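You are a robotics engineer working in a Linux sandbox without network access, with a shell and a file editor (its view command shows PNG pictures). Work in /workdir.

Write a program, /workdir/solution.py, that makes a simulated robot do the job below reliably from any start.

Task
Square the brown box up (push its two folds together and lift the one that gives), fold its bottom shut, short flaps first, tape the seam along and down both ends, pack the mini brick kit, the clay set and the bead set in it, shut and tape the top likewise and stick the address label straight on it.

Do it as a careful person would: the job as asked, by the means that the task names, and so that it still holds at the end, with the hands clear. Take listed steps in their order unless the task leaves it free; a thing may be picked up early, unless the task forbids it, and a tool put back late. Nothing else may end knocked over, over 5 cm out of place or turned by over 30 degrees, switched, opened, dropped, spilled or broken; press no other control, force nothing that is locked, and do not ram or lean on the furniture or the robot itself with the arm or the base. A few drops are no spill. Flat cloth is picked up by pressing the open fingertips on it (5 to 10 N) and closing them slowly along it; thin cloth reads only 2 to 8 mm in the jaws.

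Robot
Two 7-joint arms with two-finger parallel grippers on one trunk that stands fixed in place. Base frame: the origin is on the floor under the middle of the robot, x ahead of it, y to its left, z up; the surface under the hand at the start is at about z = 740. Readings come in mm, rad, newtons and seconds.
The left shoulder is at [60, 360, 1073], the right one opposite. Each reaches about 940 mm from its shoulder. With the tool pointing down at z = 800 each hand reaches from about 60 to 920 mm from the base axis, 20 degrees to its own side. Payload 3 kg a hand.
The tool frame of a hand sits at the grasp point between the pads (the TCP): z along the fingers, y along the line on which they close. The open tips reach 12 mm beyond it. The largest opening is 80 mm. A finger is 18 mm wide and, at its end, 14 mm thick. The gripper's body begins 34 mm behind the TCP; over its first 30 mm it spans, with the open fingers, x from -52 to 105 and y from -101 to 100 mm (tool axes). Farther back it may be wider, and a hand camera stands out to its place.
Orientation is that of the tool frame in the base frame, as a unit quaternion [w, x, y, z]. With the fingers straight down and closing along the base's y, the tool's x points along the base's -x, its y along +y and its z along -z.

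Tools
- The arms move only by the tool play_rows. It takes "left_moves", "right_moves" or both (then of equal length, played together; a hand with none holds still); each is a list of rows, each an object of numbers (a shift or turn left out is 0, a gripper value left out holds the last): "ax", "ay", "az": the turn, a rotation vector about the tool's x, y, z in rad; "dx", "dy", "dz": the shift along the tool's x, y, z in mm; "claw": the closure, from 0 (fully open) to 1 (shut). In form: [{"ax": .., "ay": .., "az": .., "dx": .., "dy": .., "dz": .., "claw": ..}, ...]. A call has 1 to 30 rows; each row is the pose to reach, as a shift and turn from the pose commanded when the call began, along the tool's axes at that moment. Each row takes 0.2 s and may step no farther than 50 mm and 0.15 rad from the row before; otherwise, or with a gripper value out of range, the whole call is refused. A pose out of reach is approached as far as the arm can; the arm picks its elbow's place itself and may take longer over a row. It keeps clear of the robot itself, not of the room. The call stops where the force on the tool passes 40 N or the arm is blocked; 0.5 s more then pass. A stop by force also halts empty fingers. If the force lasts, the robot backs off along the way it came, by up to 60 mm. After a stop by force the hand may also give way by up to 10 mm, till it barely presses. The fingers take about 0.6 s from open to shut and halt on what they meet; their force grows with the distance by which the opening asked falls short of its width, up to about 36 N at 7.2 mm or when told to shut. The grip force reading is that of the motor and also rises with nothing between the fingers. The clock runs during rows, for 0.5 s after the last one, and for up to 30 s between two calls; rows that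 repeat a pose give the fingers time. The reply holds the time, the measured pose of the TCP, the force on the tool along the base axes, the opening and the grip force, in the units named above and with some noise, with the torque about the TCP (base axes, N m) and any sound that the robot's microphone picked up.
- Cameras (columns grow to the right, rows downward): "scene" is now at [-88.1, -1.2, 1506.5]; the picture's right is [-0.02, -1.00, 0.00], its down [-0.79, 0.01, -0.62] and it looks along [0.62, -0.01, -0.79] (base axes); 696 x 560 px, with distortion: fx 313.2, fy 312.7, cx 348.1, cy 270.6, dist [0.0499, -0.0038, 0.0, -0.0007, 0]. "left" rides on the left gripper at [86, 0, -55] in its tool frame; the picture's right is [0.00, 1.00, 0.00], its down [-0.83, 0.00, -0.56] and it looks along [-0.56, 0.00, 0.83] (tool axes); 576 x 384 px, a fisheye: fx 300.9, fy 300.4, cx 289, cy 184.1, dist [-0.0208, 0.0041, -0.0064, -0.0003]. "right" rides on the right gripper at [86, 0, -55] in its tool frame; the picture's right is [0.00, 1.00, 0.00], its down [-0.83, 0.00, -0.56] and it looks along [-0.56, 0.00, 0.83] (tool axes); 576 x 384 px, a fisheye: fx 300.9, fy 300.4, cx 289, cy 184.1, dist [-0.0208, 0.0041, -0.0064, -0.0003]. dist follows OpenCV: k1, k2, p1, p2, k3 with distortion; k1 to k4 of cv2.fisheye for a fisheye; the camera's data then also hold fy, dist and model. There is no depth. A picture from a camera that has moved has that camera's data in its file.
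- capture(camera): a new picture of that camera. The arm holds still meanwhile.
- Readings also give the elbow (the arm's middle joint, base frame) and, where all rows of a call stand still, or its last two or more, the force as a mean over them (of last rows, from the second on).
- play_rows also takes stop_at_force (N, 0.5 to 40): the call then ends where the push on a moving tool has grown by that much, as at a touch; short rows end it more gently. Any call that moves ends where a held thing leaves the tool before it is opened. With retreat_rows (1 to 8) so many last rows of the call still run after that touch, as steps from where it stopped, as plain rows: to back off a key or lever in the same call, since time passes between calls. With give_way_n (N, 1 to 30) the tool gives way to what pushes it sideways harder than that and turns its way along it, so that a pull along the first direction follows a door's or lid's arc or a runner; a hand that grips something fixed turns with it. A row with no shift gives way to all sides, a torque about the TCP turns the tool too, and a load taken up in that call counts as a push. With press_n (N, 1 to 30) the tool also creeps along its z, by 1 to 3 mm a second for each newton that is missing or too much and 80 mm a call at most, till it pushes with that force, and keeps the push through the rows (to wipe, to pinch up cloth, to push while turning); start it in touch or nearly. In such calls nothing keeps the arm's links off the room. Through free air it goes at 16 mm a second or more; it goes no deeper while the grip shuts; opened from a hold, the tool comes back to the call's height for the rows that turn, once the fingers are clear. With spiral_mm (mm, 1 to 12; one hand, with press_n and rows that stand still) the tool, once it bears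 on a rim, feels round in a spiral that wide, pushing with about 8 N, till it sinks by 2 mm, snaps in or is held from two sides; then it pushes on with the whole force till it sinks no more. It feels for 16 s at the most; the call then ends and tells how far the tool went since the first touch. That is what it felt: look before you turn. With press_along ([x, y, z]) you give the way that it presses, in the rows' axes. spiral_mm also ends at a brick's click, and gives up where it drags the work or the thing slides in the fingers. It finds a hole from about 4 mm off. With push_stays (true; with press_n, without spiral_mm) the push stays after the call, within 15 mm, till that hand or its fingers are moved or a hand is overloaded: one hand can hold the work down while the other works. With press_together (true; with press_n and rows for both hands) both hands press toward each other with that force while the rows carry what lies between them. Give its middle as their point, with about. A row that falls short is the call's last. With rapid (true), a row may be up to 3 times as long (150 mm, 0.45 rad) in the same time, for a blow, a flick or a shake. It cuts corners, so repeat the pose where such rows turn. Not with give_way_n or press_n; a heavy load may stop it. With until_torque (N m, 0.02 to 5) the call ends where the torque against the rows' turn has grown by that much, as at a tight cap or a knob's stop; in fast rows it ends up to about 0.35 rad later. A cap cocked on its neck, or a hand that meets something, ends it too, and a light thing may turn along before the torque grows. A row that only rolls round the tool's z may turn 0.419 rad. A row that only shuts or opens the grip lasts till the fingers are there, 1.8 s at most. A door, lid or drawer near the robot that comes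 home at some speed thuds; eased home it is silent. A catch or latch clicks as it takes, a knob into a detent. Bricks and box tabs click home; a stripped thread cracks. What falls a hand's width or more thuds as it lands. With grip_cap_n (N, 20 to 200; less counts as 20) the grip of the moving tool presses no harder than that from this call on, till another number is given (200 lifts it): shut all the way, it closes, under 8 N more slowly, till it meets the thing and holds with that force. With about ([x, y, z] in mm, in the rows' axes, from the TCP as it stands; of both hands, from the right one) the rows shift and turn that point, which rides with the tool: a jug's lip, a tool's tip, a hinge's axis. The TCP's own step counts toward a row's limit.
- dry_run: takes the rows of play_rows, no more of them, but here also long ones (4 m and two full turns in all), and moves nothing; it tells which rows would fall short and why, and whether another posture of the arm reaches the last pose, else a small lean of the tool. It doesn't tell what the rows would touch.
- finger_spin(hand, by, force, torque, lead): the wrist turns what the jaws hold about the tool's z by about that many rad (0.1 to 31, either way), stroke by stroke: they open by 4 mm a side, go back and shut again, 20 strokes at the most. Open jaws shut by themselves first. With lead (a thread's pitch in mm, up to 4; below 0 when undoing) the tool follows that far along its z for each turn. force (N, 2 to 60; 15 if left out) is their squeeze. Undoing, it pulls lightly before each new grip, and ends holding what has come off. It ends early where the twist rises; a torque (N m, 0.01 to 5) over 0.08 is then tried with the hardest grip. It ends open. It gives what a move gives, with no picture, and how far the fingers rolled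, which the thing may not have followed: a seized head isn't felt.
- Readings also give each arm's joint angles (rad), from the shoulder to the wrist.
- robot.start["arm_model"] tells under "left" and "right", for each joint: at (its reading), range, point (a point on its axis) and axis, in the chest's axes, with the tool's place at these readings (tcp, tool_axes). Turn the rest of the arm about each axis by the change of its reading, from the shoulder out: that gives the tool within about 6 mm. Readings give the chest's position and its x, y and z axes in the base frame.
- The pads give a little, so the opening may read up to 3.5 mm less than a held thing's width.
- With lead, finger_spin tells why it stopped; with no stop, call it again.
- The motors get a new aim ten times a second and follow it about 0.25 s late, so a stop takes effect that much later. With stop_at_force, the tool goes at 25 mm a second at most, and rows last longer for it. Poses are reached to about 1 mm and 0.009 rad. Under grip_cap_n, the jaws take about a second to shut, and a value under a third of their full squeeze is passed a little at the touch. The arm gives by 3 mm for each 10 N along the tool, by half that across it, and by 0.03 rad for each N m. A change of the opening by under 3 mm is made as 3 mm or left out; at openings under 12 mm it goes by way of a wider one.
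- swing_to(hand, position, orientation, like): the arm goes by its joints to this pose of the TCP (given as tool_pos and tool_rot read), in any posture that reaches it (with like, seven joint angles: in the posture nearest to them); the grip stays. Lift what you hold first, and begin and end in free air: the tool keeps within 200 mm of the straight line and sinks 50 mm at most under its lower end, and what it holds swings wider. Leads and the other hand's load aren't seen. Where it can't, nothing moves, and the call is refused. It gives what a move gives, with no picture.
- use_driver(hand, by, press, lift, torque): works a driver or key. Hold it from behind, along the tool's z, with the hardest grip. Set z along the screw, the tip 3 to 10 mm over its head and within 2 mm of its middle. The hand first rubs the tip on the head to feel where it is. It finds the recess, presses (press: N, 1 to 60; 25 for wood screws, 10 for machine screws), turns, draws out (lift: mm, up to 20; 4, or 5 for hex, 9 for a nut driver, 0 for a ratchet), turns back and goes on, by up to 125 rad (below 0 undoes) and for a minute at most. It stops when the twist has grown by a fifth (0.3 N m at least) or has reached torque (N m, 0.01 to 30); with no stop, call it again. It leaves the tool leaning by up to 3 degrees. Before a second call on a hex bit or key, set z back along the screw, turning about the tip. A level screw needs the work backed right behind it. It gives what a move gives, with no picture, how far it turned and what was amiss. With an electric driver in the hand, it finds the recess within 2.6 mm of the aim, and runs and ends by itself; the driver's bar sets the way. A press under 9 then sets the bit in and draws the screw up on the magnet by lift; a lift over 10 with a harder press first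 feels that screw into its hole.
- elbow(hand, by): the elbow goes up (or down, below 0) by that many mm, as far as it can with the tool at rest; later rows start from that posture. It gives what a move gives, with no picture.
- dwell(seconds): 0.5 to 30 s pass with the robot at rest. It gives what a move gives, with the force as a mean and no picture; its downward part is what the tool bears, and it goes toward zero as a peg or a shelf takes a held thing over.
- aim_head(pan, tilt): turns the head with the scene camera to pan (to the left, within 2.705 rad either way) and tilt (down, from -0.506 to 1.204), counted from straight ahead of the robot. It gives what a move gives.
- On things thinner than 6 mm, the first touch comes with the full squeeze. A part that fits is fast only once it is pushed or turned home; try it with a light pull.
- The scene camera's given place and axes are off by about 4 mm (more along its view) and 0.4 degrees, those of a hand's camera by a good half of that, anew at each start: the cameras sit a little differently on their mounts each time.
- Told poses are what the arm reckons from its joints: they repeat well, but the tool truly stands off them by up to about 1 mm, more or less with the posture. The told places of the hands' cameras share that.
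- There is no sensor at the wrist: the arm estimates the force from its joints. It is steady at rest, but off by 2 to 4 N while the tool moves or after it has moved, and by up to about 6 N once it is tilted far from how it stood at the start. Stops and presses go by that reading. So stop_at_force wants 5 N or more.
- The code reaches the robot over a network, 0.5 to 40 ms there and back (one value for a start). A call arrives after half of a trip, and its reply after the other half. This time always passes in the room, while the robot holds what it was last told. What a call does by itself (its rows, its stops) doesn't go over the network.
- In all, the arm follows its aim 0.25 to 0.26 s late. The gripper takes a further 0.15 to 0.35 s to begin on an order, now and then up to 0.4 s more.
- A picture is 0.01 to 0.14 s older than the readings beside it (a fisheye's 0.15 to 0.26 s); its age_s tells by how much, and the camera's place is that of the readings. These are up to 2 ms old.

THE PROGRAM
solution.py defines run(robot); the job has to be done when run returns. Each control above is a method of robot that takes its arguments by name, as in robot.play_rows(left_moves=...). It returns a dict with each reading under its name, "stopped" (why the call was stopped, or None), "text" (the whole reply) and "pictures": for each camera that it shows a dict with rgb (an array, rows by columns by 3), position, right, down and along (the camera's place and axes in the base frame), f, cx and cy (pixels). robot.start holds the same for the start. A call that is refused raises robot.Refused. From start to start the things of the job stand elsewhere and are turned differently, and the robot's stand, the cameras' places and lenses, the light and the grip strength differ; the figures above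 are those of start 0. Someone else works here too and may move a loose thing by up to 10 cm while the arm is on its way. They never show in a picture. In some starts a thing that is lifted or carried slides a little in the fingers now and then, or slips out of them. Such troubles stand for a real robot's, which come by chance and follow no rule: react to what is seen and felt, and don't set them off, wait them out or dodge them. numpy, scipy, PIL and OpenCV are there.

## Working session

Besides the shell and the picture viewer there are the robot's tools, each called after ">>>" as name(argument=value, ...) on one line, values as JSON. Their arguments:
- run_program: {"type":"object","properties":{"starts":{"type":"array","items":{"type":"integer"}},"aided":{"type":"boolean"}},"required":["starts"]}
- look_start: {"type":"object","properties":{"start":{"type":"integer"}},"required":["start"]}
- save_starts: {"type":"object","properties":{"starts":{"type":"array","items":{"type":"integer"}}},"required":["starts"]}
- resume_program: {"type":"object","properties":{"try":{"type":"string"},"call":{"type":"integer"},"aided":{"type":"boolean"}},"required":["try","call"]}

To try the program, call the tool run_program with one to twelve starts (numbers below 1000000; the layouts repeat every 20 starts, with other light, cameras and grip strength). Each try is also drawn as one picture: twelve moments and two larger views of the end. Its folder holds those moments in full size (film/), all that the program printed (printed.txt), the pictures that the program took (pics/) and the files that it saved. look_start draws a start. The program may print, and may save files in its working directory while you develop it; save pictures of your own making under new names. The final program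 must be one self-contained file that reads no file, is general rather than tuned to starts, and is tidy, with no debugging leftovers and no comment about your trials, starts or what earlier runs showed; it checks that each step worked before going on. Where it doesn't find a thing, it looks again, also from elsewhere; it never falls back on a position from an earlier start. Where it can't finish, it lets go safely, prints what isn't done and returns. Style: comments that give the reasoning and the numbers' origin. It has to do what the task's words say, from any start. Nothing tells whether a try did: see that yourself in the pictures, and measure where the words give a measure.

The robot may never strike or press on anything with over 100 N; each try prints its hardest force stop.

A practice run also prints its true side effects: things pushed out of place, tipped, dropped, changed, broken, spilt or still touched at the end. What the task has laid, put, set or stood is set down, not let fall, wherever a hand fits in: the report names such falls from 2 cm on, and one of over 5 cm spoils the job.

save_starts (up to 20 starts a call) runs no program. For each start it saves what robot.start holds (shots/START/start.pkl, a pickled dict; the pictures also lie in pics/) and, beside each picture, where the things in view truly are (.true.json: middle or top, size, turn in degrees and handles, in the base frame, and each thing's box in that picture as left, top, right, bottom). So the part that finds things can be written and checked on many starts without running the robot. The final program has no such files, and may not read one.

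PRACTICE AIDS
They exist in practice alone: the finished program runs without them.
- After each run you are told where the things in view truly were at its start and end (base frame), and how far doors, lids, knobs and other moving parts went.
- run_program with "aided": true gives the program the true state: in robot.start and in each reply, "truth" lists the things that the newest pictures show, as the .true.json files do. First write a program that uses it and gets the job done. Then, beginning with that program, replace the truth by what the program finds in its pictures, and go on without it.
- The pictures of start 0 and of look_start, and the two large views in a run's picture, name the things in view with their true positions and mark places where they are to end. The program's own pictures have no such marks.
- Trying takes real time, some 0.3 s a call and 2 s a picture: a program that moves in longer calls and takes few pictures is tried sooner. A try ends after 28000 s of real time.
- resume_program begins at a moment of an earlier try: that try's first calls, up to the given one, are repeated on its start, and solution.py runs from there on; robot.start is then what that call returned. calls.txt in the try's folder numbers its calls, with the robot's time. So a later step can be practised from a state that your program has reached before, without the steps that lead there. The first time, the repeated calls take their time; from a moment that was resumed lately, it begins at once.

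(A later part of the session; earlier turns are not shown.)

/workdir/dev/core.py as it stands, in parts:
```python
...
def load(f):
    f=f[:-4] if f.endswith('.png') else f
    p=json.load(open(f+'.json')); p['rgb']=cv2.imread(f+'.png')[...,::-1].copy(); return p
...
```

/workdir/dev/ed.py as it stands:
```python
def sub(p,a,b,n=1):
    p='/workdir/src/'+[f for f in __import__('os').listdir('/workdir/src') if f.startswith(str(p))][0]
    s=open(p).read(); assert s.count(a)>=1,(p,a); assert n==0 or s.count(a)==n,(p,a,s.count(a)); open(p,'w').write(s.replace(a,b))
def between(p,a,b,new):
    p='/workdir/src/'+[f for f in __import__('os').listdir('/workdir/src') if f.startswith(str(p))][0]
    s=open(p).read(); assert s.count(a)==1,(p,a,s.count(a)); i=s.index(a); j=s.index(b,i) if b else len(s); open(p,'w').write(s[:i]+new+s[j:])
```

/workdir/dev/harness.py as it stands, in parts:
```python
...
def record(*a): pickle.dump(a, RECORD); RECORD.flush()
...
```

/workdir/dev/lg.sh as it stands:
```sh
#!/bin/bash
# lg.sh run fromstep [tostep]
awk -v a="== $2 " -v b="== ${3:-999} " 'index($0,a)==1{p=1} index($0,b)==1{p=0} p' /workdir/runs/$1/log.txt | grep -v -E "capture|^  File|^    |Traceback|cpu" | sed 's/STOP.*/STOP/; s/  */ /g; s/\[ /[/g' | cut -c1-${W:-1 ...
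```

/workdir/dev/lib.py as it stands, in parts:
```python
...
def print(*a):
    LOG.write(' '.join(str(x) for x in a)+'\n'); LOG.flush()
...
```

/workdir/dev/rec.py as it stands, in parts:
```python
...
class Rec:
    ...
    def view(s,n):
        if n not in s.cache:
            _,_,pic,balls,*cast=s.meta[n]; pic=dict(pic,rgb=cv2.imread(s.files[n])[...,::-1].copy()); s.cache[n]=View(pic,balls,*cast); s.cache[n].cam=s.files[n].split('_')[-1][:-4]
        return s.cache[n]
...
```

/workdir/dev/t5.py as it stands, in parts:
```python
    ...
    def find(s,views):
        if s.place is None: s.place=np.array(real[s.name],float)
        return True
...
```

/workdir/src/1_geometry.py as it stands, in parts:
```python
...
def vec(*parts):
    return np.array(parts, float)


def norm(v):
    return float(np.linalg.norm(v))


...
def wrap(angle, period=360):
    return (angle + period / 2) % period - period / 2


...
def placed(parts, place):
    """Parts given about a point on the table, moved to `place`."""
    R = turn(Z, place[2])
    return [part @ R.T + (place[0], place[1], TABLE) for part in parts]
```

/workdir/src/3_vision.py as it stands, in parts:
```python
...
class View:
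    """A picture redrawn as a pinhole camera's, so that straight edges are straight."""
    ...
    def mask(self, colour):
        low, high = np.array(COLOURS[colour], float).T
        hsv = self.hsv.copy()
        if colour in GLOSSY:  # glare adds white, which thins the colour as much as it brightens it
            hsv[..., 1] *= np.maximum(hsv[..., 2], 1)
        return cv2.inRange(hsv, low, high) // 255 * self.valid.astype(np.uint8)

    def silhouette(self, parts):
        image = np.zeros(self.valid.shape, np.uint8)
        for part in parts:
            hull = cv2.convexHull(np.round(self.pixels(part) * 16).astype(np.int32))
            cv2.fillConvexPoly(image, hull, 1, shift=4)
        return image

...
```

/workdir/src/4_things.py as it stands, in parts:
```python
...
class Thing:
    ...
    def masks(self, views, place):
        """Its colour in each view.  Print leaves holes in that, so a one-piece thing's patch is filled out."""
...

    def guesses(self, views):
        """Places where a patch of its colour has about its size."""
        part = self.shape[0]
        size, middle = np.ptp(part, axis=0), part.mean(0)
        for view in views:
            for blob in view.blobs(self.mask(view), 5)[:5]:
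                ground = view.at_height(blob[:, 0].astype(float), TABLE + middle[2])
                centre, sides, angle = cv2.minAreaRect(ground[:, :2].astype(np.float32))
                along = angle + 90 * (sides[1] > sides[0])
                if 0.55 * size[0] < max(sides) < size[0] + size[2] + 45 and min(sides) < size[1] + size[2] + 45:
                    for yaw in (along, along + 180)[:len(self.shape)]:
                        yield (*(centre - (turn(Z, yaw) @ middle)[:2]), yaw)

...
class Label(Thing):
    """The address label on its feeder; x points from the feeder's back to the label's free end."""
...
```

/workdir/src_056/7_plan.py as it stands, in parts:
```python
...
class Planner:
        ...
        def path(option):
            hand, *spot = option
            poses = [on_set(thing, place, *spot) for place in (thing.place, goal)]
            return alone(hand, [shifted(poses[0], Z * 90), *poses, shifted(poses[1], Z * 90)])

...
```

```bash
cd /workdir; ls runs/060_start84/pics | tail -60 | head -30; ls dev; grep -h "find address label" runs/06*/log.txt runs/05[5-8]*/log.txt | awk '{print}' | sed 's/.*err//' | head -150 | tr '\n' ' '
```

```text
706_scene.json
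706_scene.png
707_left.json
707_left.png
708_right.json
708_right.png
711_scene.json
711_scene.png
712_left.json
712_left.png
713_right.json
713_right.png
716_scene.json
716_scene.png
717_left.json
717_left.png
718_right.json
718_right.png
742_scene.json
742_scene.png
743_left.json
743_left.png
744_right.json
744_right.png
745_scene.json
745_scene.png
746_left.json
746_left.png
747_right.json
747_right.png
all.sh
base0.py
build.py
c2.py
c3.py
cal.py
col.py
core.py
crop.py
dbg.py
e1.py
e10.py
e11.py
e2.py
e3.py
e4.py
e5.py
e6.py
e7.py
e8.py
e9.py
ed.py
harness.py
kin.py
kin2.py
l1.py
l2.py
lay.py
layouts.pkl
lg.sh
lib.py
log.txt
maps.py
mk.sh
mock.py
mont.py
n1.py
n2.py
n3.py
n4.py
ortho.py
p1.py
r1.py
r2.py
r3.py
r4.py
rec.py
replay.py
show.sh
slides.py
st.py
study.py
study2.py
study3.py
survey.py
t1.py
t2.py
t3.py
t4.py
t5.py
t6.py
t7.py
t8.py
t9.py
tools.py
v1.py
v2.py
v3.py
v4.py
v5.py
v6.py
x1.py
x2.py
x3.py
x4.py
x5.py
x6.py
x7.py
 [-3.2 -3.1 -0.2]  [-7.8  4.4 -0.6]  [-3.6 -2.3 -0.5]  [-2.1 -0.4 -0.1]  [-0.9 -1.1 -0.3]  [-0.1  3.1  0.3]  [ 0.9  0.6 -0.5]  [ 7.1 -3.4 -0.4]  [ 2.   1.  -0.4]  [ 1.  -0.4  0.2]  [-2.9  1.3  0.2]  [ 0.4 -2.4  0.1]  [-0.3 -0.6  0. ]   find address label: NO (0.0s)  [-0.3 -0.6  0.1]   find address label: NO (0.0s)  [-0.4 -0.4  0.2]   find address label: NO (0.0s)  [-0.4 -0.9  0.4]  [ 1.2  0.8 -0. ]  [-1.5  0.7  0.1]  [-0.2  0.2  0.2]  [ 1.3 -1.5  0.1]  [-0.8  0.2 -0.4]  [0.4 1.8 1. ]  [-0.2 -3.8  0.2]  [ 1.2  0.5 -0.2]  [-2.9 -2.   0.1]  [ 1.1 -0.2 -0.4]  [-2.4  0.6  0.1]  [-0.1  1.9  0.5]   find address label: NO (0.0s)  [-0.4  1.7  1.4]   find address label: NO (0.0s)  [-0.3  1.2  0.5]  [-2.9  9.5 -6.3]  [-2.6  0.4 -0.7]  [-2.3 -0.1 -0.6]  [-2.2 -0.2 -0.5]  [-1.1 -0.7 -0.4]  [-0.1  1.8  0.3]  [-1.7 -4.3  0. ]  [-3.  -3.5  1.1]  [-3.9  4.1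 -0.3]  [-4.  -1.6  0.2]  [-0.5 -0.9  0. ]  [ 2.3 -2.5 -0.4]  [-1.3  1.  -0.3]  [ 2.   0.8 -0.2]  [ 0.5 -2.1  0.6]  [-0.9 -0.7 -0. ]  [-0.5 -1.4  0. ]  [-0.7  0.1  0.9]  [-5.9  6.5  0.2]  [-2.6 -3.2  0.4]  [-3.2 -0.8  0.8]  [ 0.2 -2.7  0. ]  [-2.4 -0.4  0. ]  [1.1 0.2 0.1]  [0.5 3.6 0.6]  [-3.   1.4  0.8]  [ 2.  -0.1 -0.5]  [-1.4  3.9  0.6]  [2.7 2.1 0.2]  [-4.8  0.7 -0.1]  [1.7 0.6 0.2]  [ 0.5 -1.3 -0.2]  [-2.3  1.2  0.1]  [ 1.3 -4.1 -0.3]  [-2.  -0.9 -0.2]  [-2.6  2.7  0. ]  [-2.4 -1.9 -0.3]  [-1.9 -0.2  0.9]  [ 2.1 -0.4  0.6]  [-1.1  1.4 -0.4]  [-1.3 -0.3  0.6]  [2.3 2.3 0.6]  [-2.5 -0.5  0.3]  [ 1.9  0.4 -0.4]  [ 3.3 -1.2 -0.8]  [-0.3 -0.5 -0.3]  [-3.2 -0.7  0.7]  [-2.4  0.1  0.1]  [-3.  -0.8  0.1]  [ 2.3 -2.1  0. ]  [ 0.4 -3.2 -0.7]  [ 0.9 -0.  -0.5]  [0.7 3.8 0.7]  [-3.2  2.7  0.1]  [-0.8 -0.5  0.2]  [-1.1  0.5 -0.7]  [ 0.6  3.7 -0.1]  [ 2.1  0.9 -0. ]  [-0.4  2.6  0.2]  [-3.1  3.   0.3]  [-0.5 -1.2  1.1]  [-2.  -0.6 -0.1]  [-2.8 -2.   0.2]  [ 0.7 -0.9  0. ]  [-3.6 -1.6  0.3]  [-1.   2.4 -0.1]  [-3.9 -0.2  0.1]  [ 1.3  4.2 -1.1]  [ 1.8 -4.1  0.3]  [1.  1.7 0.3]  [0.6 2.1 0.2]  [ 2.8 -3.5  0.4]  [ 0.4 -0.3  0.3]  [-1.3  0.9 -0.1]  [-5.5  2.3  0.1]  [-1.9  0.5 -0. ]  [-3.1  2.7  0.3]  [3.  0.5 0.1]  [-4.1  0.2  0.4]  [ 1.2 -0.7  0.3]  [-2.3 -1.   0.1]  [-0.3 -1.9 -0.3]  [-1.6  1.6 -0.3]  [ 3.1 -3.1 -0. ]  [-2.6 -2.7 -0.3]  [-2.6 -1.5 -0.6]  [-4.8  3.8  0.1]  [-3.1 -0.8  0.5]  [-2.9  2.9  0.6]  [ 1.9 -1.9  0. ]  [-1.8  1.3 -0.1]  [-1.2 -0.6 -0.2]  [-0.8  0.6 -0.2]  [-2.3  0.6  0.4]  [2.3 1.  0.7]  [ 1.1  0.9 -1.3]  [-0.2  0.3 -0.2]  [ 2.1 -3.6 -0.2]  [ 1.6  1.4 -0.1]  [ 1.9 -4.5 -0.2]  [-1.1 -5.4  1.2]  [-2.5  0.5 -0.4]  [-1.8 -3.2 -0.5]  [ 1.  -1.8 -0.3]  [ 0.1 -0.3 -0.4]  [ 0.7 -3.6  0.1]  [ 0.9 -3.7 -0.4]  [ 0.1 -3.6 -0.1]  [-0.  -2.7 -0.5]  [-1.6  2.  -0.2]  [ 3.6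 -3.9 -0.2]  [-3.3 -2.3 -0.3]  [ 1.  -3.1 -0.2]  [-0.3 -1.4 -0.4]  [-0.1  0.4 -0.7] 
```

```bash
cd /workdir; cat dev/rec.py; cat dev/mont.py | head -30; grep -l "find address label: NO" runs/0[56]*/log.txt; ls runs/060_start84/pics | grep -E "^(59[0-9]|6[01][0-9])_.*png"
```

```text
exec(open('/workdir/dev/core.py').read())
H=open('/workdir/dev/harness.py').read(); exec(H[H.index('def freeze'):])
def records(run):
    f=open(f'/workdir/runs/{run}/record.pkl','rb'); out=[]
    while True:
        try: out.append(pickle.load(f))
        except EOFError: break
    return out
class Rec:
    def __init__(s,run):
        s.run=run; s.R=records(run); s.meta={a[1]:a for a in s.R if a[0]=='view'}; s.cache={}
        files=sorted(glob.glob(f'/workdir/runs/{run}/pics/*.png'),key=lambda f:int(os.path.basename(f).split('_')[0]))
        s.files={}; ks=[k for k in s.meta]
        for k in ks:
            for f in files:
                if f not in s.files.values() and np.allclose(json.load(open(f[:-4]+'.json'))['position'],s.meta[k][2]['position'],atol=.06): s.files[k]=f; break
    def view(s,n):
        if n not in s.cache:
            _,_,pic,balls,*cast=s.meta[n]; pic=dict(pic,rgb=cv2.imread(s.files[n])[...,::-1].copy()); s.cache[n]=View(pic,balls,*cast); s.cache[n].cam=s.files[n].split('_')[-1][:-4]
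        return s.cache[n]
def true_box(T):
    if 'brown box back wall' not in T: return None
    a,b=np.array(T['brown box']['centre']),np.array(T['brown box back wall']['centre']); c=(a+b)/2
    return vec(c[0],c[1],wrap(T['brown box']['yaw']-90,180)+90)
import sys,cv2,numpy as np
# mont.py out cols scale [rot] files...
out,cols,sc=sys.argv[1],int(sys.argv[2]),float(sys.argv[3]); fs=sys.argv[4:]
rot=fs[0]=='rot'
if rot: fs=fs[1:]
ims=[]
for f in fs:
    im=cv2.imread(f)
    if rot: im=im[::-1,::-1].copy()
    im=cv2.resize(im,None,fx=sc,fy=sc,interpolation=cv2.INTER_CUBIC if sc>1 else cv2.INTER_AREA)
    cv2.putText(im,f.split('/')[-1],(3,14),0,.5,(0,255,255),1); ims.append(im)
H=max(i.shape[0] for i in ims);W=max(i.shape[1] for i in ims)
ims=[np.pad(i,((0,H-i.shape[0]),(0,W-i.shape[1]),(0,0))) for i in ims]
while len(ims)%cols: ims.append(np.zeros_like(ims[0]))
cv2.imwrite(out,np.vstack([np.hstack(ims[i:i+cols]) for i in range(0,len(ims),cols)]))
runs/060_start80/log.txt
runs/060_start84/log.txt
```

```bash
cd /workdir; cat dev/core.py; cat > /tmp/lab.py <<'E'
exec(open('/workdir/dev/rec.py').read())
ims=[]
for run in sys.argv[1:]:
    R=Rec(run)
    for a in R.R:
        if a[0]=='find' and a[1]=='address label' and len(a[3])==1:
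            v=R.view(a[3][0]); print(run,a[3],R.files[a[3][0]],v.grey)
            L=Label(); L.place=a[2]
            raw=cv2.imread(R.files[a[3][0]]); raw=cv2.resize(raw,(420,280))
            m=L.mask(v); m2=L.masks([v],a[2])[0]
            im=np.dstack([m*255,m2*128,v.silhouette(placed(L.shape,a[2]))*128]).astype(np.uint8)
            val=cv2.resize((np.clip(v.hsv[...,2]/2.5,0,1)*255).astype(np.uint8),(420,280))
            ims.append(np.hstack([raw,np.dstack([val]*3),cv2.resize(im,(420,280))]))
cv2.imwrite('/tmp/o.png',np.vstack(ims[:5]))
E
python /tmp/lab.py 060_start84 060_start80
```

```text
import glob,json,pickle,sys,os
for f in sorted(glob.glob('/workdir/src/[1-9]_*.py')): exec(compile(open(f).read(),f,'exec'))
np.set_printoptions(suppress=True,precision=1,linewidth=200)
def load(f):
    f=f[:-4] if f.endswith('.png') else f
    p=json.load(open(f+'.json')); p['rgb']=cv2.imread(f+'.png')[...,::-1].copy(); return p
def truths(n):
    T={}
    for f in glob.glob(f'/workdir/shots/{n}/pics/*.true.json'):
        for t in json.load(open(f))['things']: T[t['name']]=t
    return T
def tile(ims,cols):
    H=max(i.shape[0] for i in ims);W=max(i.shape[1] for i in ims)
    ims=[np.pad(i,((0,H-i.shape[0]+2),(0,W-i.shape[1]+2),(0,0))) for i in ims]
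    while len(ims)%cols: ims.append(np.zeros_like(ims[0]))
    return np.vstack([np.hstack(ims[i:i+cols]) for i in range(0,len(ims),cols)])
def show(view,shapes=(),mask=None):
    h=view.hsv.copy(); h[...,0]%=360; im=np.clip(cv2.cvtColor(h,cv2.COLOR_HSV2BGR)*130,0,255).astype(np.uint8); im[~view.valid]//=3
    if mask is not None:
        cv2.drawContours(im,cv2.findContours(mask.astype(np.uint8),cv2.RETR_LIST,cv2.CHAIN_APPROX_NONE)[0],-1,(255,255,0),1)
    for parts in shapes:
        w,n,_=outline(view,parts)
        for p in view.pixels(w@np.vstack(parts)): cv2.circle(im,tuple(np.round(p*4).astype(int).tolist()),3,(0,255,255),-1,shift=2)
    return im
060_start84 [595] /workdir/runs/060_start84/pics/635_left.png [140.8 133.8 121.3]
060_start84 [605] /workdir/runs/060_start84/pics/645_left.png [130.2 123.8 112.1]
060_start84 [615] /workdir/runs/060_start84/pics/655_left.png [143.7 136.6 123.8]
060_start80 [646] /workdir/runs/060_start80/pics/687_left.png [125.3 122.9 108.5]
060_start80 [658] /workdir/runs/060_start80/pics/699_left.png [133.5 130.9 115.5]
060_start80 [670] /workdir/runs/060_start80/pics/711_left.png [134.3 131.7 116.3]
060_start80 [683] /workdir/runs/060_start80/pics/725_left.png [140.3 137.5 121.4]
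```

View /tmp/o.png

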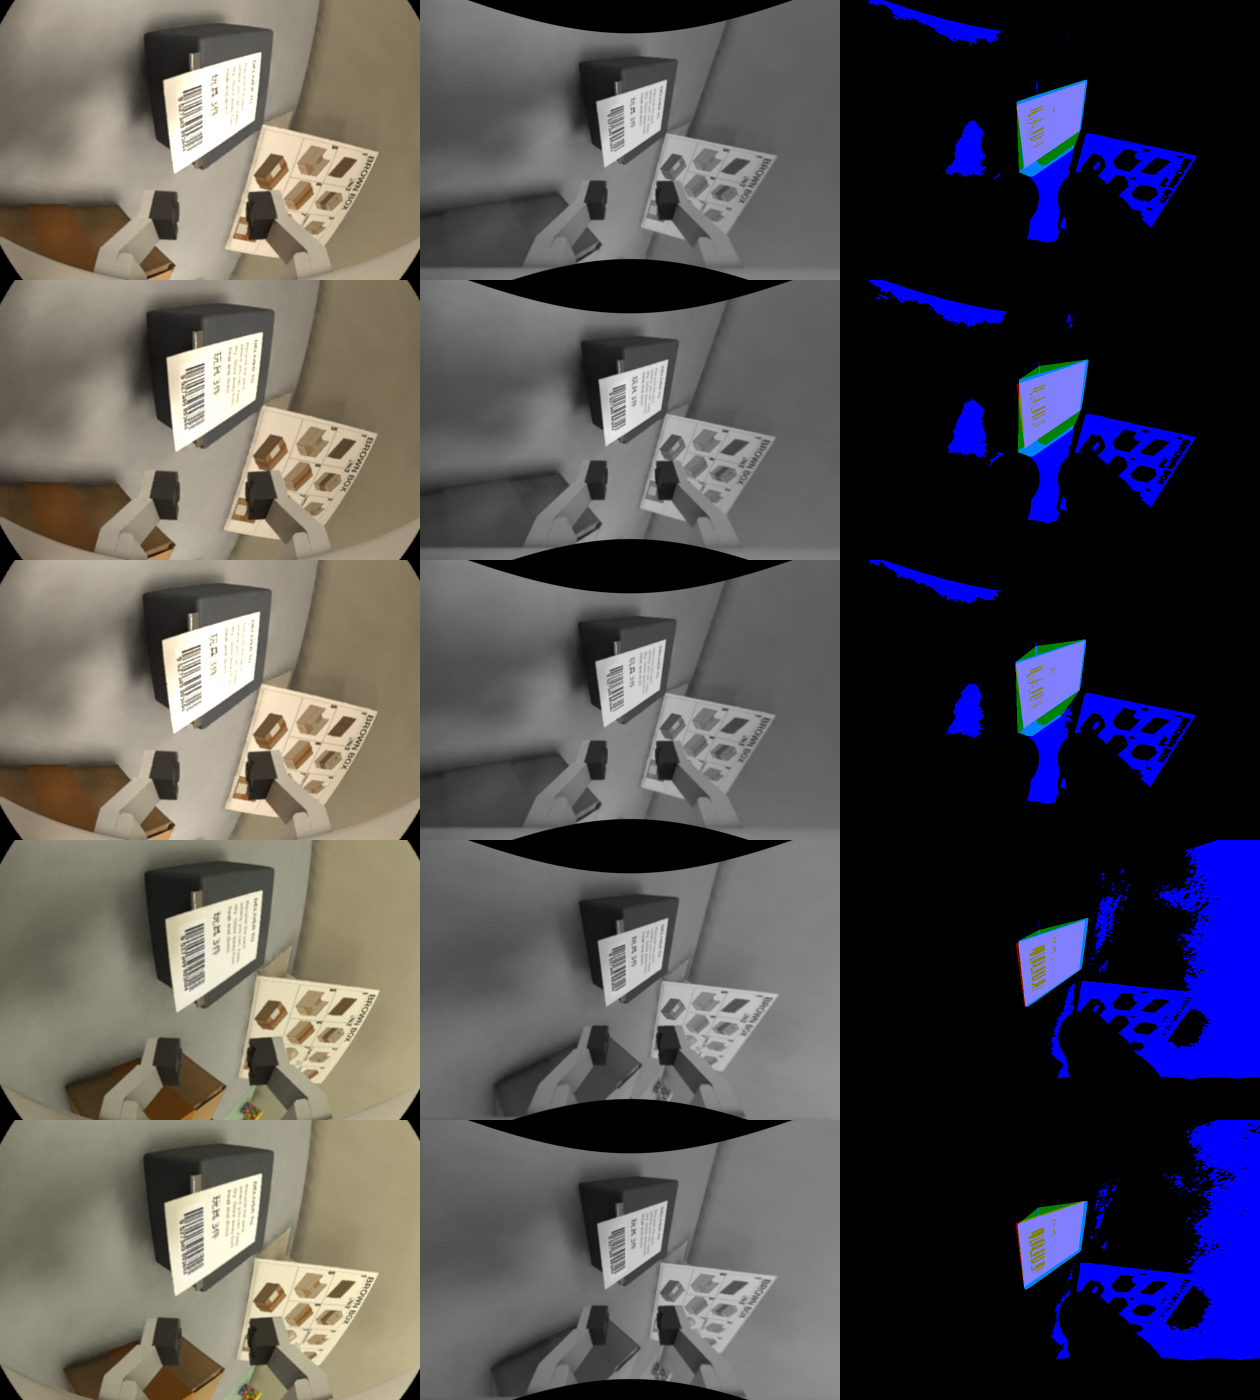

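```bash
cd /workdir; cat > /tmp/lab2.py <<'E'
exec(open('/workdir/dev/rec.py').read())
import pickle
data=[]
for d in sorted(glob.glob('/workdir/runs/05[5-8]_*')+glob.glob('/workdir/runs/060_*')):
    run=os.path.basename(d)
    if not os.path.exists(d+'/record.pkl'): continue
    R=Rec(run)
    for a in R.R:
        if a[0]=='find' and a[1]=='address label' and 'address label' in a[4] and abs(a[4]['address label']['centre'][2]-815)<3:
            g=a[4]['address label']; t=vec(*g['centre'][:2],g['yaw']+270)
            try: data.append((run,a[2],[(R.meta[n],R.files[n]) for n in a[3]],t))
            except KeyError: pass
pickle.dump(data,open('/tmp/labdata.pkl','wb')); print(len(data))
E
time python /tmp/lab2.py
cat > /tmp/lab3.py <<'E'
exec(open('/workdir/dev/rec.py').read())
data=pickle.load(open('/tmp/labdata.pkl','rb'))
if len(sys.argv)>1: exec(open(sys.argv[1]).read())
E={1:[],3:[]}
for run,before,vs,t in data:
    views=[View(dict(m[2],rgb=cv2.imread(f)[...,::-1].copy()),*m[3:]) for m,f in vs]
    L=Label(); L.place=before
    if not L.find(views): print(run,len(views),'NO'); continue
    e=L.place-t; e[2]=wrap(e[2]); E[len(views)].append(e)
    if abs(e[2])>1.5 or norm(e[:2])>7: print(run,len(views),e)
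for k,e in E.items(): e=np.array(e); print(k,len(e),e.mean(0).round(2).tolist(),e.std(0).round(2).tolist(),abs(e).max(0))
E
time python /tmp/lab3.py
```

```text
120
055_start33 1 [-5.9  6.5  0.2]
058_start77 3 [-6.1 -4.7  0.7]
060_start72 1 [-7.8  4.4 -0.6]
060_start76 1 [ 7.1 -3.4 -0.4]
060_start80 1 NO
060_start80 1 NO
060_start80 1 NO
060_start84 1 NO
060_start84 1 NO
060_start84 1 [-2.9  9.5 -6.3]
1 50 [-0.49, 0.18, -0.2] [2.9, 2.83, 0.95] [7.8 9.5 6.3]
3 65 [-0.63, -0.21, 0.14] [1.93, 2.13, 0.55] [6.1 5.4 1.4]
real	0m6.824s
user	0m2.884s
sys	0m0.114s

real	0m14.309s
user	0m14.157s
sys	0m0.910s
```

```bash
cd /workdir; cat > /tmp/v1.py <<'E'
def mask(self, view):
    white = view.mask("white")
    if self.place is not None:
        own = view.hsv[..., 2][white * view.silhouette(placed(self.shape, self.place)) > 0]
        if len(own) > 2000:
            white = cv2.morphologyEx(white * (view.hsv[..., 2] > K * np.median(own)), cv2.MORPH_OPEN, np.ones((3, 3), np.uint8))
    return white
Label.mask=mask
K=float(os.environ['K'])
E
for k in 0.75 0.82 0.88; do echo K=$k; K=$k python /tmp/lab3.py /tmp/v1.py; done
```

```text
K=0.75
055_start33 1 [-5.8  6.5  0.2]
058_start77 3 [-6.1 -4.7  0.7]
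060_start72 1 [-7.2  3.1  0.2]
060_start76 1 [ 7.3 -3.4 -0.4]
1 55 [-0.12, -0.11, 0.03] [2.78, 2.55, 0.3] [7.3 6.5 0.8]
3 65 [-0.63, -0.17, 0.14] [1.93, 2.14, 0.55] [6.1 5.4 1.5]
K=0.82
055_start33 1 [-5.8  6.4  0.3]
058_start77 3 [-6.1 -4.7  0.7]
060_start72 1 [-7.1  3.1  0.1]
060_start76 1 [ 7.6 -3.5 -0.3]
1 55 [0.08, -0.23, 0.03] [2.83, 2.56, 0.27] [7.6 6.4 0.7]
3 65 [-0.63, -0.17, 0.12] [1.93, 2.14, 0.53] [6.1 5.4 1.2]
K=0.88
055_start33 1 [-5.7  6.3  0.2]
058_start77 3 [-6.1 -4.7  0.7]
060_start72 1 [-7.   3.   0.2]
060_start76 1 [ 7.8 -3.5 -0.4]
1 55 [0.41, -0.33, -0.01] [2.97, 2.57, 0.32] [7.8 6.3 0.8]
3 65 [-0.62, -0.17, 0.1] [1.93, 2.13, 0.53] [6.1 5.4 1.2]
```

```bash
cd /workdir; PYTHONPATH=dev python - <<'E'
from ed import *
sub(4,'''    def guesses(self, views):
        """Only white that lies on black is the label; its free end faces the robot."""''','''    def mask(self, view):
        """Close by, lit table and thin glints pass for white too, but have at most 4/5 of the label's brightness."""
        white, brightness = view.mask("white"), view.hsv[..., 2]
        own = [] if self.place is None else brightness[white * view.silhouette(placed(self.shape, self.place)) > 0]
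        if len(own) < 2000:
            return white
        return cv2.morphologyEx(white * (brightness > 0.82 * np.median(own)), cv2.MORPH_OPEN, np.ones((3, 3), np.uint8))

    def guesses(self, views):
        """Only white that lies on black is the label; its free end faces the robot."""''')
E
python /tmp/lab3.py; W=220 dev/lg.sh 060_start87 22 23 | head -80
```

```text
055_start33 1 [-5.8  6.4  0.3]
058_start77 3 [-6.1 -4.7  0.7]
060_start72 1 [-7.1  3.1  0.1]
060_start76 1 [ 7.6 -3.5 -0.3]
1 55 [0.08, -0.23, 0.03] [2.83, 2.56, 0.27] [7.6 6.4 0.7]
3 65 [-0.63, -0.17, 0.12] [1.93, 2.14, 0.53] [6.1 5.4 1.2]
== 22 fetch_gun (call 492, 611s)
 #493 614s swing swing_to L[408 -191 859] F[-2 7 23] w80.0 R[452 -618 1130] F[2 1 0] w64.0 qr[-0.1 -0.4 -0.5 2.4 0. 0.9 -0.8] 
 #494 615s enter L[408 -191 859] F[-2 6 22] w80.0 R[453 -618 1130] F[2 2 0] w64.0 
 #495 dry right_moves left_moves ok
 #496 617s take_gun L[408 -191 859] F[-2 6 23] w80.0 R[452 -618 879] F[1 0 0] w64.0 
 find tape gun: [481.9 -594.5 10.8] (0.0s) err [2.9 1.5 0.8]
 #498 618s take_gun L[408 -191 859] F[-2 6 23] w80.0 R[440 -620 814] F[1 1 1] w64.0 
 #499 620s take_gun L[409 -191 859] F[-2 6 22] w80.0 R[439 -620 768] F[1 1 3] w64.0 
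 #500 622s grip L[409 -191 859] F[-2 6 22] w80.0 R[439 -620 769] F[1 1 2] w32.0 
 #501 623s take_gun L[409 -191 859] F[-2 6 22] w80.0 R[457 -616 769] F[-1 0 1] w32.0 
 #502 625s grip L[409 -191 859] F[-2 6 22] w80.0 R[457 -616 769] F[-1 0 1] w21.8 gun@[-28 17 9] y11 t0 g42 
 #503 627s take_gun L[409 -191 862] F[-2 4 7] w80.0 R[435 -600 826] F[1 1 1] w0.0 gun@[-28 -32 58] y12 t0 g31 gap183(13, 6) ql[-1.6 -0.6 2.7 2.2 0. -0.2 0.4] qr[-0.4 0.3 -0.2 2.5 0.7 0.7 -1.5] STOP
<run_path>.Stopped: stopped in row 5 (right hand): the held thing left the tool; the commanded pose is now the measured one

 #504 628s clear_hands L[409 -191 862] F[-2 4 8] w80.0 R[435 -600 856] F[2 2 -1] w0.0 
 #505 630s rise L[409 -191 862] F[-2 3 7] w80.0 R[434 -600 1131] F[2 0 0] w0.0 
 #506 631s grip L[409 -191 862] F[-2 4 8] w80.0 R[434 -600 1130] F[1 0 1] w80.0 
 #507 632s clear_hands L[408 -191 890] F[1 3 5] w80.0 T[-0.1 0.1 -0.6] box[509 -176 792] y-112 w88 b90,90,90,90 t89,89,68,68 
 #508 634s rise L[409 -191 997] F[-1 2 2] w80.0 box[510 -176 792] y-112 w88 b90,90,90,90 t87,87,26,26 
 #509 635s grip L[409 -191 997] F[-2 2 2] w80.0 
 #510 637s rise L[409 -191 997] F[-2 2 2] w80.0 R[435 -600 1130] F[1 0 1] w80.0 
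 #511 638s enter R[500 -439 1130] F[-1 0 -1] w80.0 
 #512 641s swing swing_to L[490 121 1130] F[1 2 3] w80.0 ql[-1.5 0. 1.9 1.9 0.1 1.6 0.4] 
 #513 642s enter L[490 121 1130] F[1 1 2] w80.0 R[500 -440 1131] F[0 1 -1] w80.0 T[0.1 0.5 0. ] 
 #514 dry left_moves right_moves ok
 find tape gun: [477.3 -602.5 12.4] (0.0s) err [-0.7 -1.5 0.4]
 #518 643s enter L[481 94 1130] F[0 2 0] w80.0 R[481 -386 1130] F[1 0 0] w80.0 
 #519 dry left_moves right_moves ok
 refit [426.6 -146.8 68. ] -> [427.3 -146.5 67.8] skew 0.6 flaps [81. 81. 76. 75. 77. 78. 102. 91.] match 0.79 true [428.5 -145.5 792. -112. 90. ]
 #523 645s enter L[490 121 1130] F[0 -1 1] w80.0 R[499 -440 1131] F[1 0 0] w80.0 
 #524 dry left_moves right_moves ok
== 21 fold_long_flaps (call 527, 645s)
 #528 646s enter L[483 94 1130] F[2 2 2] w80.0 R[482 -386 1130] F[1 0 0] w80.0 
 #529 dry left_moves right_moves ok
 refit [427.3 -146.5 67.8] -> [427.5 -146.4 67.8] skew 0.6 flaps [81. 81. 76. 74. 80. 80. 103. 91.] match 0.79 true [428.5 -145.5 792. -112. 90. ]
 #533 648s swing swing_to R[470 -430 1130] F[0 1 0] w80.0 qr[-0.1 -0.4 -0.1 2.4 -0. 1.2 -0.1] 
 REFUSED swing_to it found no way there; nothing moved
 #534 652s swing swing_to L[277 -145 1131] F[0 3 0] w80.0 T[-0.1 0.2 -0.6] ql[-0.1 0.8 1.9 2.1 -1.5 1.8 1.5] 
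 #535 652s enter L[277 -145 1131] F[0 3 1] w80.0 T[-0.1 0.2 -0.6] 
 #536 dry left_moves ok
 #537 657s swing swing_to R[542 -252 1130] F[1 -1 0] w80.0 qr[0.2 0.1 -0.1 1.8 0.3 1.7 -2.7] 
 #538 660s enter R[542 -252 1130] F[1 -1 0] w23.0 
 #539 dry right_moves left_moves ok
 #540 662s approach L[277 -145 982] F[0 3 0] w80.0 T[-0.1 0.2 -0.5] R[542 -252 965] F[0 0 0] w23.0 
 refit [427.5 -146.4 67.8] -> [430.1 -142.7 68.6] skew 0.3 flaps [80. 81. 76. 74. 80. 80. 103. 91.] match 0.37 true [428.5 -145.5 792. -112. 90. ]
 #544 664s rise L[276 -145 1130] F[-1 5 2] w80.0 T[-0.4 0.3 -0.5] R[541 -253 1130] F[0 1 0] w23.0 T[0. 0.5 0. ] 
 #545 668s enter L[482 94 1130] F[0 0 3] w80.0 R[483 -386 1130] F[1 1 0] w80.0 
 #546 dry left_moves right_moves ok
 refit [427.5 -146.4 67.8] -> [428. -146. 67.8] skew 0.9 flaps [80. 80. 74. 72. 81. 81. 104. 92.] match 0.79 true [428.5 -145.5 792. -112. 90. ]
 #550 670s swing swing_to R[471 -430 1130] F[2 2 0] w80.0 qr[-0.1 -0.4 -0.1 2.4 -0. 1.2 -0.1] 
 REFUSED swing_to it found no way there; nothing moved
 #551 672s swing swing_to L[278 -144 1130] F[0 2 2] w80.0 T[-0.3 0.3 -0.4] ql[-0.1 0.8 1.9 2.1 -1.5 1.8 1.5] 
 #552 673s enter L[278 -144 1130] F[-1 3 3] w80.0 T[-0.3 0.2 -0.4] 
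 #553 dry left_moves ok
 #554 677s swing swing_to R[542 -252 1130] F[0 -2 0] w80.0 T[0.6 0.4 -0. ] qr[0.2 0.1 -0.1 1.8 0.3 1.7 -2.7] 
 #555 680s enter R[542 -252 1130] F[0 -2 0] w23.0 T[0.6 0.4 -0. ] 
 #556 dry right_moves left_moves ok
 #557 682s approach L[277 -144 982] F[-1 2 4] w80.0 R[542 -252 965] F[0 0 0] w23.0 T[0.1 0.4 0.2] 
 #558 683s fold_long_flaps L[300 -154 931] F[-1 4 2] w80.0 T[-0.4 0.3 -0.6] R[509 -239 907] F[1 0 1] w23.0 
 #559 688s fold_long_flaps L[382 -182 907] F[-3 4 2] w80.0 T[-0.2 0.1 -0.6] R[460 -219 859] F[1 -1 12] w23.0 box[510 -176 792] y-112 w88 b90,90,90,90 t90,90,52,90 
 #560 688s hold_down R[460 -219 859] F[-2 -1 17] w23.0 box[510 -176 792] y-112 w88 b90,90,90,90 t90,90,51,90 
 #561 690s take_over L[407 -190 869] F[-1 2 5] w80.0 R[460 -219 859] F[-2 -2 18] w23.0 box[510 -176 792] y-112 w88 b90,90,90,90 t90,90,84,90 
 #562 691s hold_down L[408 -191 864] F[-3 3 4] w80.0 R[460 -219 859] F[-2 -1 17] w23.0 box[510 -176 792] y-112 w88 b90,90,90,90 t90,90,86,90 
 #563 692s hold_down L[408 -191 862] F[1 3 4] w80.0 R[460 -219 859] F[-2 -2 17] w23.0 box[510 -176 792] y-112 w88 b90,90,90,90 t90,90,88,90 
 #564 693s hold_down L[408 -192 860] F[0 3 6] w80.0 T[-0.2 0.4 -0.3] R[460 -218 859] F[-2 -1 17] w23.0 box[510 -176 792] y-112 w88 b90,90,90,90 t90,90,90,90 
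 #565 693s hold_down L[408 -192 860] F[0 4 10] w80.0 R[460 -218 859] F[-2 -1 17] w23.0 
 #566 694s hold_down L[408 -192 860] F[1 4 14] w80.0 R[460 -218 859] F[-2 -2 17] w23.0 
 #567 695s hold_down L[408 -191 859] F[1 5 17] w80.0 R[460 -218 859] F[-1 -2 17] w23.0 
 #568 696s take_over L[408 -191 859] F[1 6 17] w80.0 R[482 -228 900] F[-1 1 -1] w23.0 
 #569 697s hold_down L[408 -191 859] F[1 6 17] w80.0 
 #570 698s hold_down L[408 -191 859] F[-1 7 19] w80.0 
 #571 699s hold_down L[408 -191 859] F[-1 8 22] w80.0 
 #572 700s rise L[408 -191 859] F[-1 8 22] w80.0 R[482 -227 1130] F[0 1 0] w23.0 T[0.3 0.5 0. ] 
 #573 705s enter L[408 -191 859] F[-1 8 22] w80.0 R[552 -276 1161] F[1 0 0] w64.0 
 #574 dry right_moves ok
 refit [428. -146. 67.8] -> [426.9 -147.3 68.1] skew 0.7 flaps [80. 80. 74. 72. 90. 90. 90. 90.] match 0.91 true [428.5 -145.5 792. -112. 90. ]
== 22 fetch_gun (call 576, 705s)
 #577 710s swing swing_to L[408 -191 859] F[-1 6 21] w80.0 R[453 -617 1130] F[2 1 0] w64.0 qr[1.3 0.8 -2.2 2.3 0.9 1.3 -1.4] 
 #578 710s enter L[408 -192 859] F[-1 7 22] w80.0 R[452 -617 1130] F[2 1 1] w64.0 
 #579 dry right_moves left_moves ok
```

```bash
cd /workdir; for r in 060_start84 060_start86 060_start82; do echo $r; grep -E "^== |box\[" runs/$r/log.txt | sed -E 's/^== ([0-9]+) (\w+).*/\n\1 \2:/; s/.*box\[.*\] y-?[0-9]+ (w[0-9]+).*/\1/' | uniq | tr '\n' ' ' | cut -c1-1500; echo; done
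```

```text
060_start84
 0 survey: w2  1 reach_folds:  2 open_up: w2 w7 w23 w95  3 set_creases: w102 w103 w104 w105 w106 w111 w114 w116 w118 w120 w125 w130 w135 w95 w92  4 turn_bottom_up: w91 w90 w91 w92 w91  5 fold_short_flaps: w90 w89  6 fold_long_flaps: w88  7 fetch_gun: w88  8 start_tape: w88  9 make_way: w88  10 finish_tape: w88  11 cut_tape: w88  12 return_gun:  13 lay_down: w88  14 stand_up: w88  15 bring_near: w88  16 splay: w88  17 pack_set: w88  18 pack_set: w88  19 pack_set:  20 fold_short_flaps: w88  21 fold_long_flaps: w88  22 fetch_gun:  23 start_tape:  24 make_way:  25 finish_tape: w88  26 cut_tape:  27 return_gun:  28 stick_label: w88  29 press_label:  30 check_label:  29 press_label:  30 check_label:  29 press_label:  30 check_label: == end (call 757, 902s) 

060_start86
 0 survey: w2  1 reach_folds: w2  2 open_up: w2 w6 w22 w92  3 set_creases: w100 w102 w103 w104 w105 w106 w107 w106 w112 w114 w116 w118 w119 w125 w130 w134 w135 w96 w92  4 turn_bottom_up: w91 w90 w91 w90  5 fold_short_flaps: w90 w89  6 fold_long_flaps: w89  7 fetch_gun: w88  8 start_tape: w88  9 make_way: w88  10 finish_tape: w88  11 cut_tape: w88  12 return_gun:  13 lay_down: w88  14 stand_up: w88  15 bring_near: w88  16 splay: w88  17 pack_set: w88  18 pack_set: w88  19 pack_set:  20 fold_short_flaps: w88  21 fold_long_flaps: w88  22 fetch_gun:  23 start_tape:  24 make_way:  25 finish_tape: w88  26 cut_tape:  27 return_gun:  28 stick_label: w88  29 press_label: w88  30 check_label: == end (call 735, 934s) 

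060_start82
 0 survey: w2  1 reach_folds: w2  2 open_up: w2 w7 w23 w93  3 set_creases: w99 w100 w102 w103 w104 w105 w106 w112 w114 w116 w118 w120 w125 w130 w135 w96 w92  4 turn_bottom_up: w91 w90  5 fold_short_flaps: w90  6 fold_long_flaps: w90  7 fetch_gun: w89  8 start_tape: w89  9 make_way: w89  10 finish_tape: w89  11 cut_tape: w89  12 return_gun:  13 lay_down: w89  14 stand_up: w89  15 bring_near: w89  16 splay: w89  17 pack_set: w89  18 pack_set: w89  19 pack_set:  19 pack_set:  20 fold_short_flaps: w89  21 fold_long_flaps: w89  22 fetch_gun:  23 start_tape:  24 make_way:  25 finish_tape:  26 cut_tape:  27 return_gun:  28 stick_label: w89  29 press_label:  30 check_label: == end (call 772, 987s) 
```

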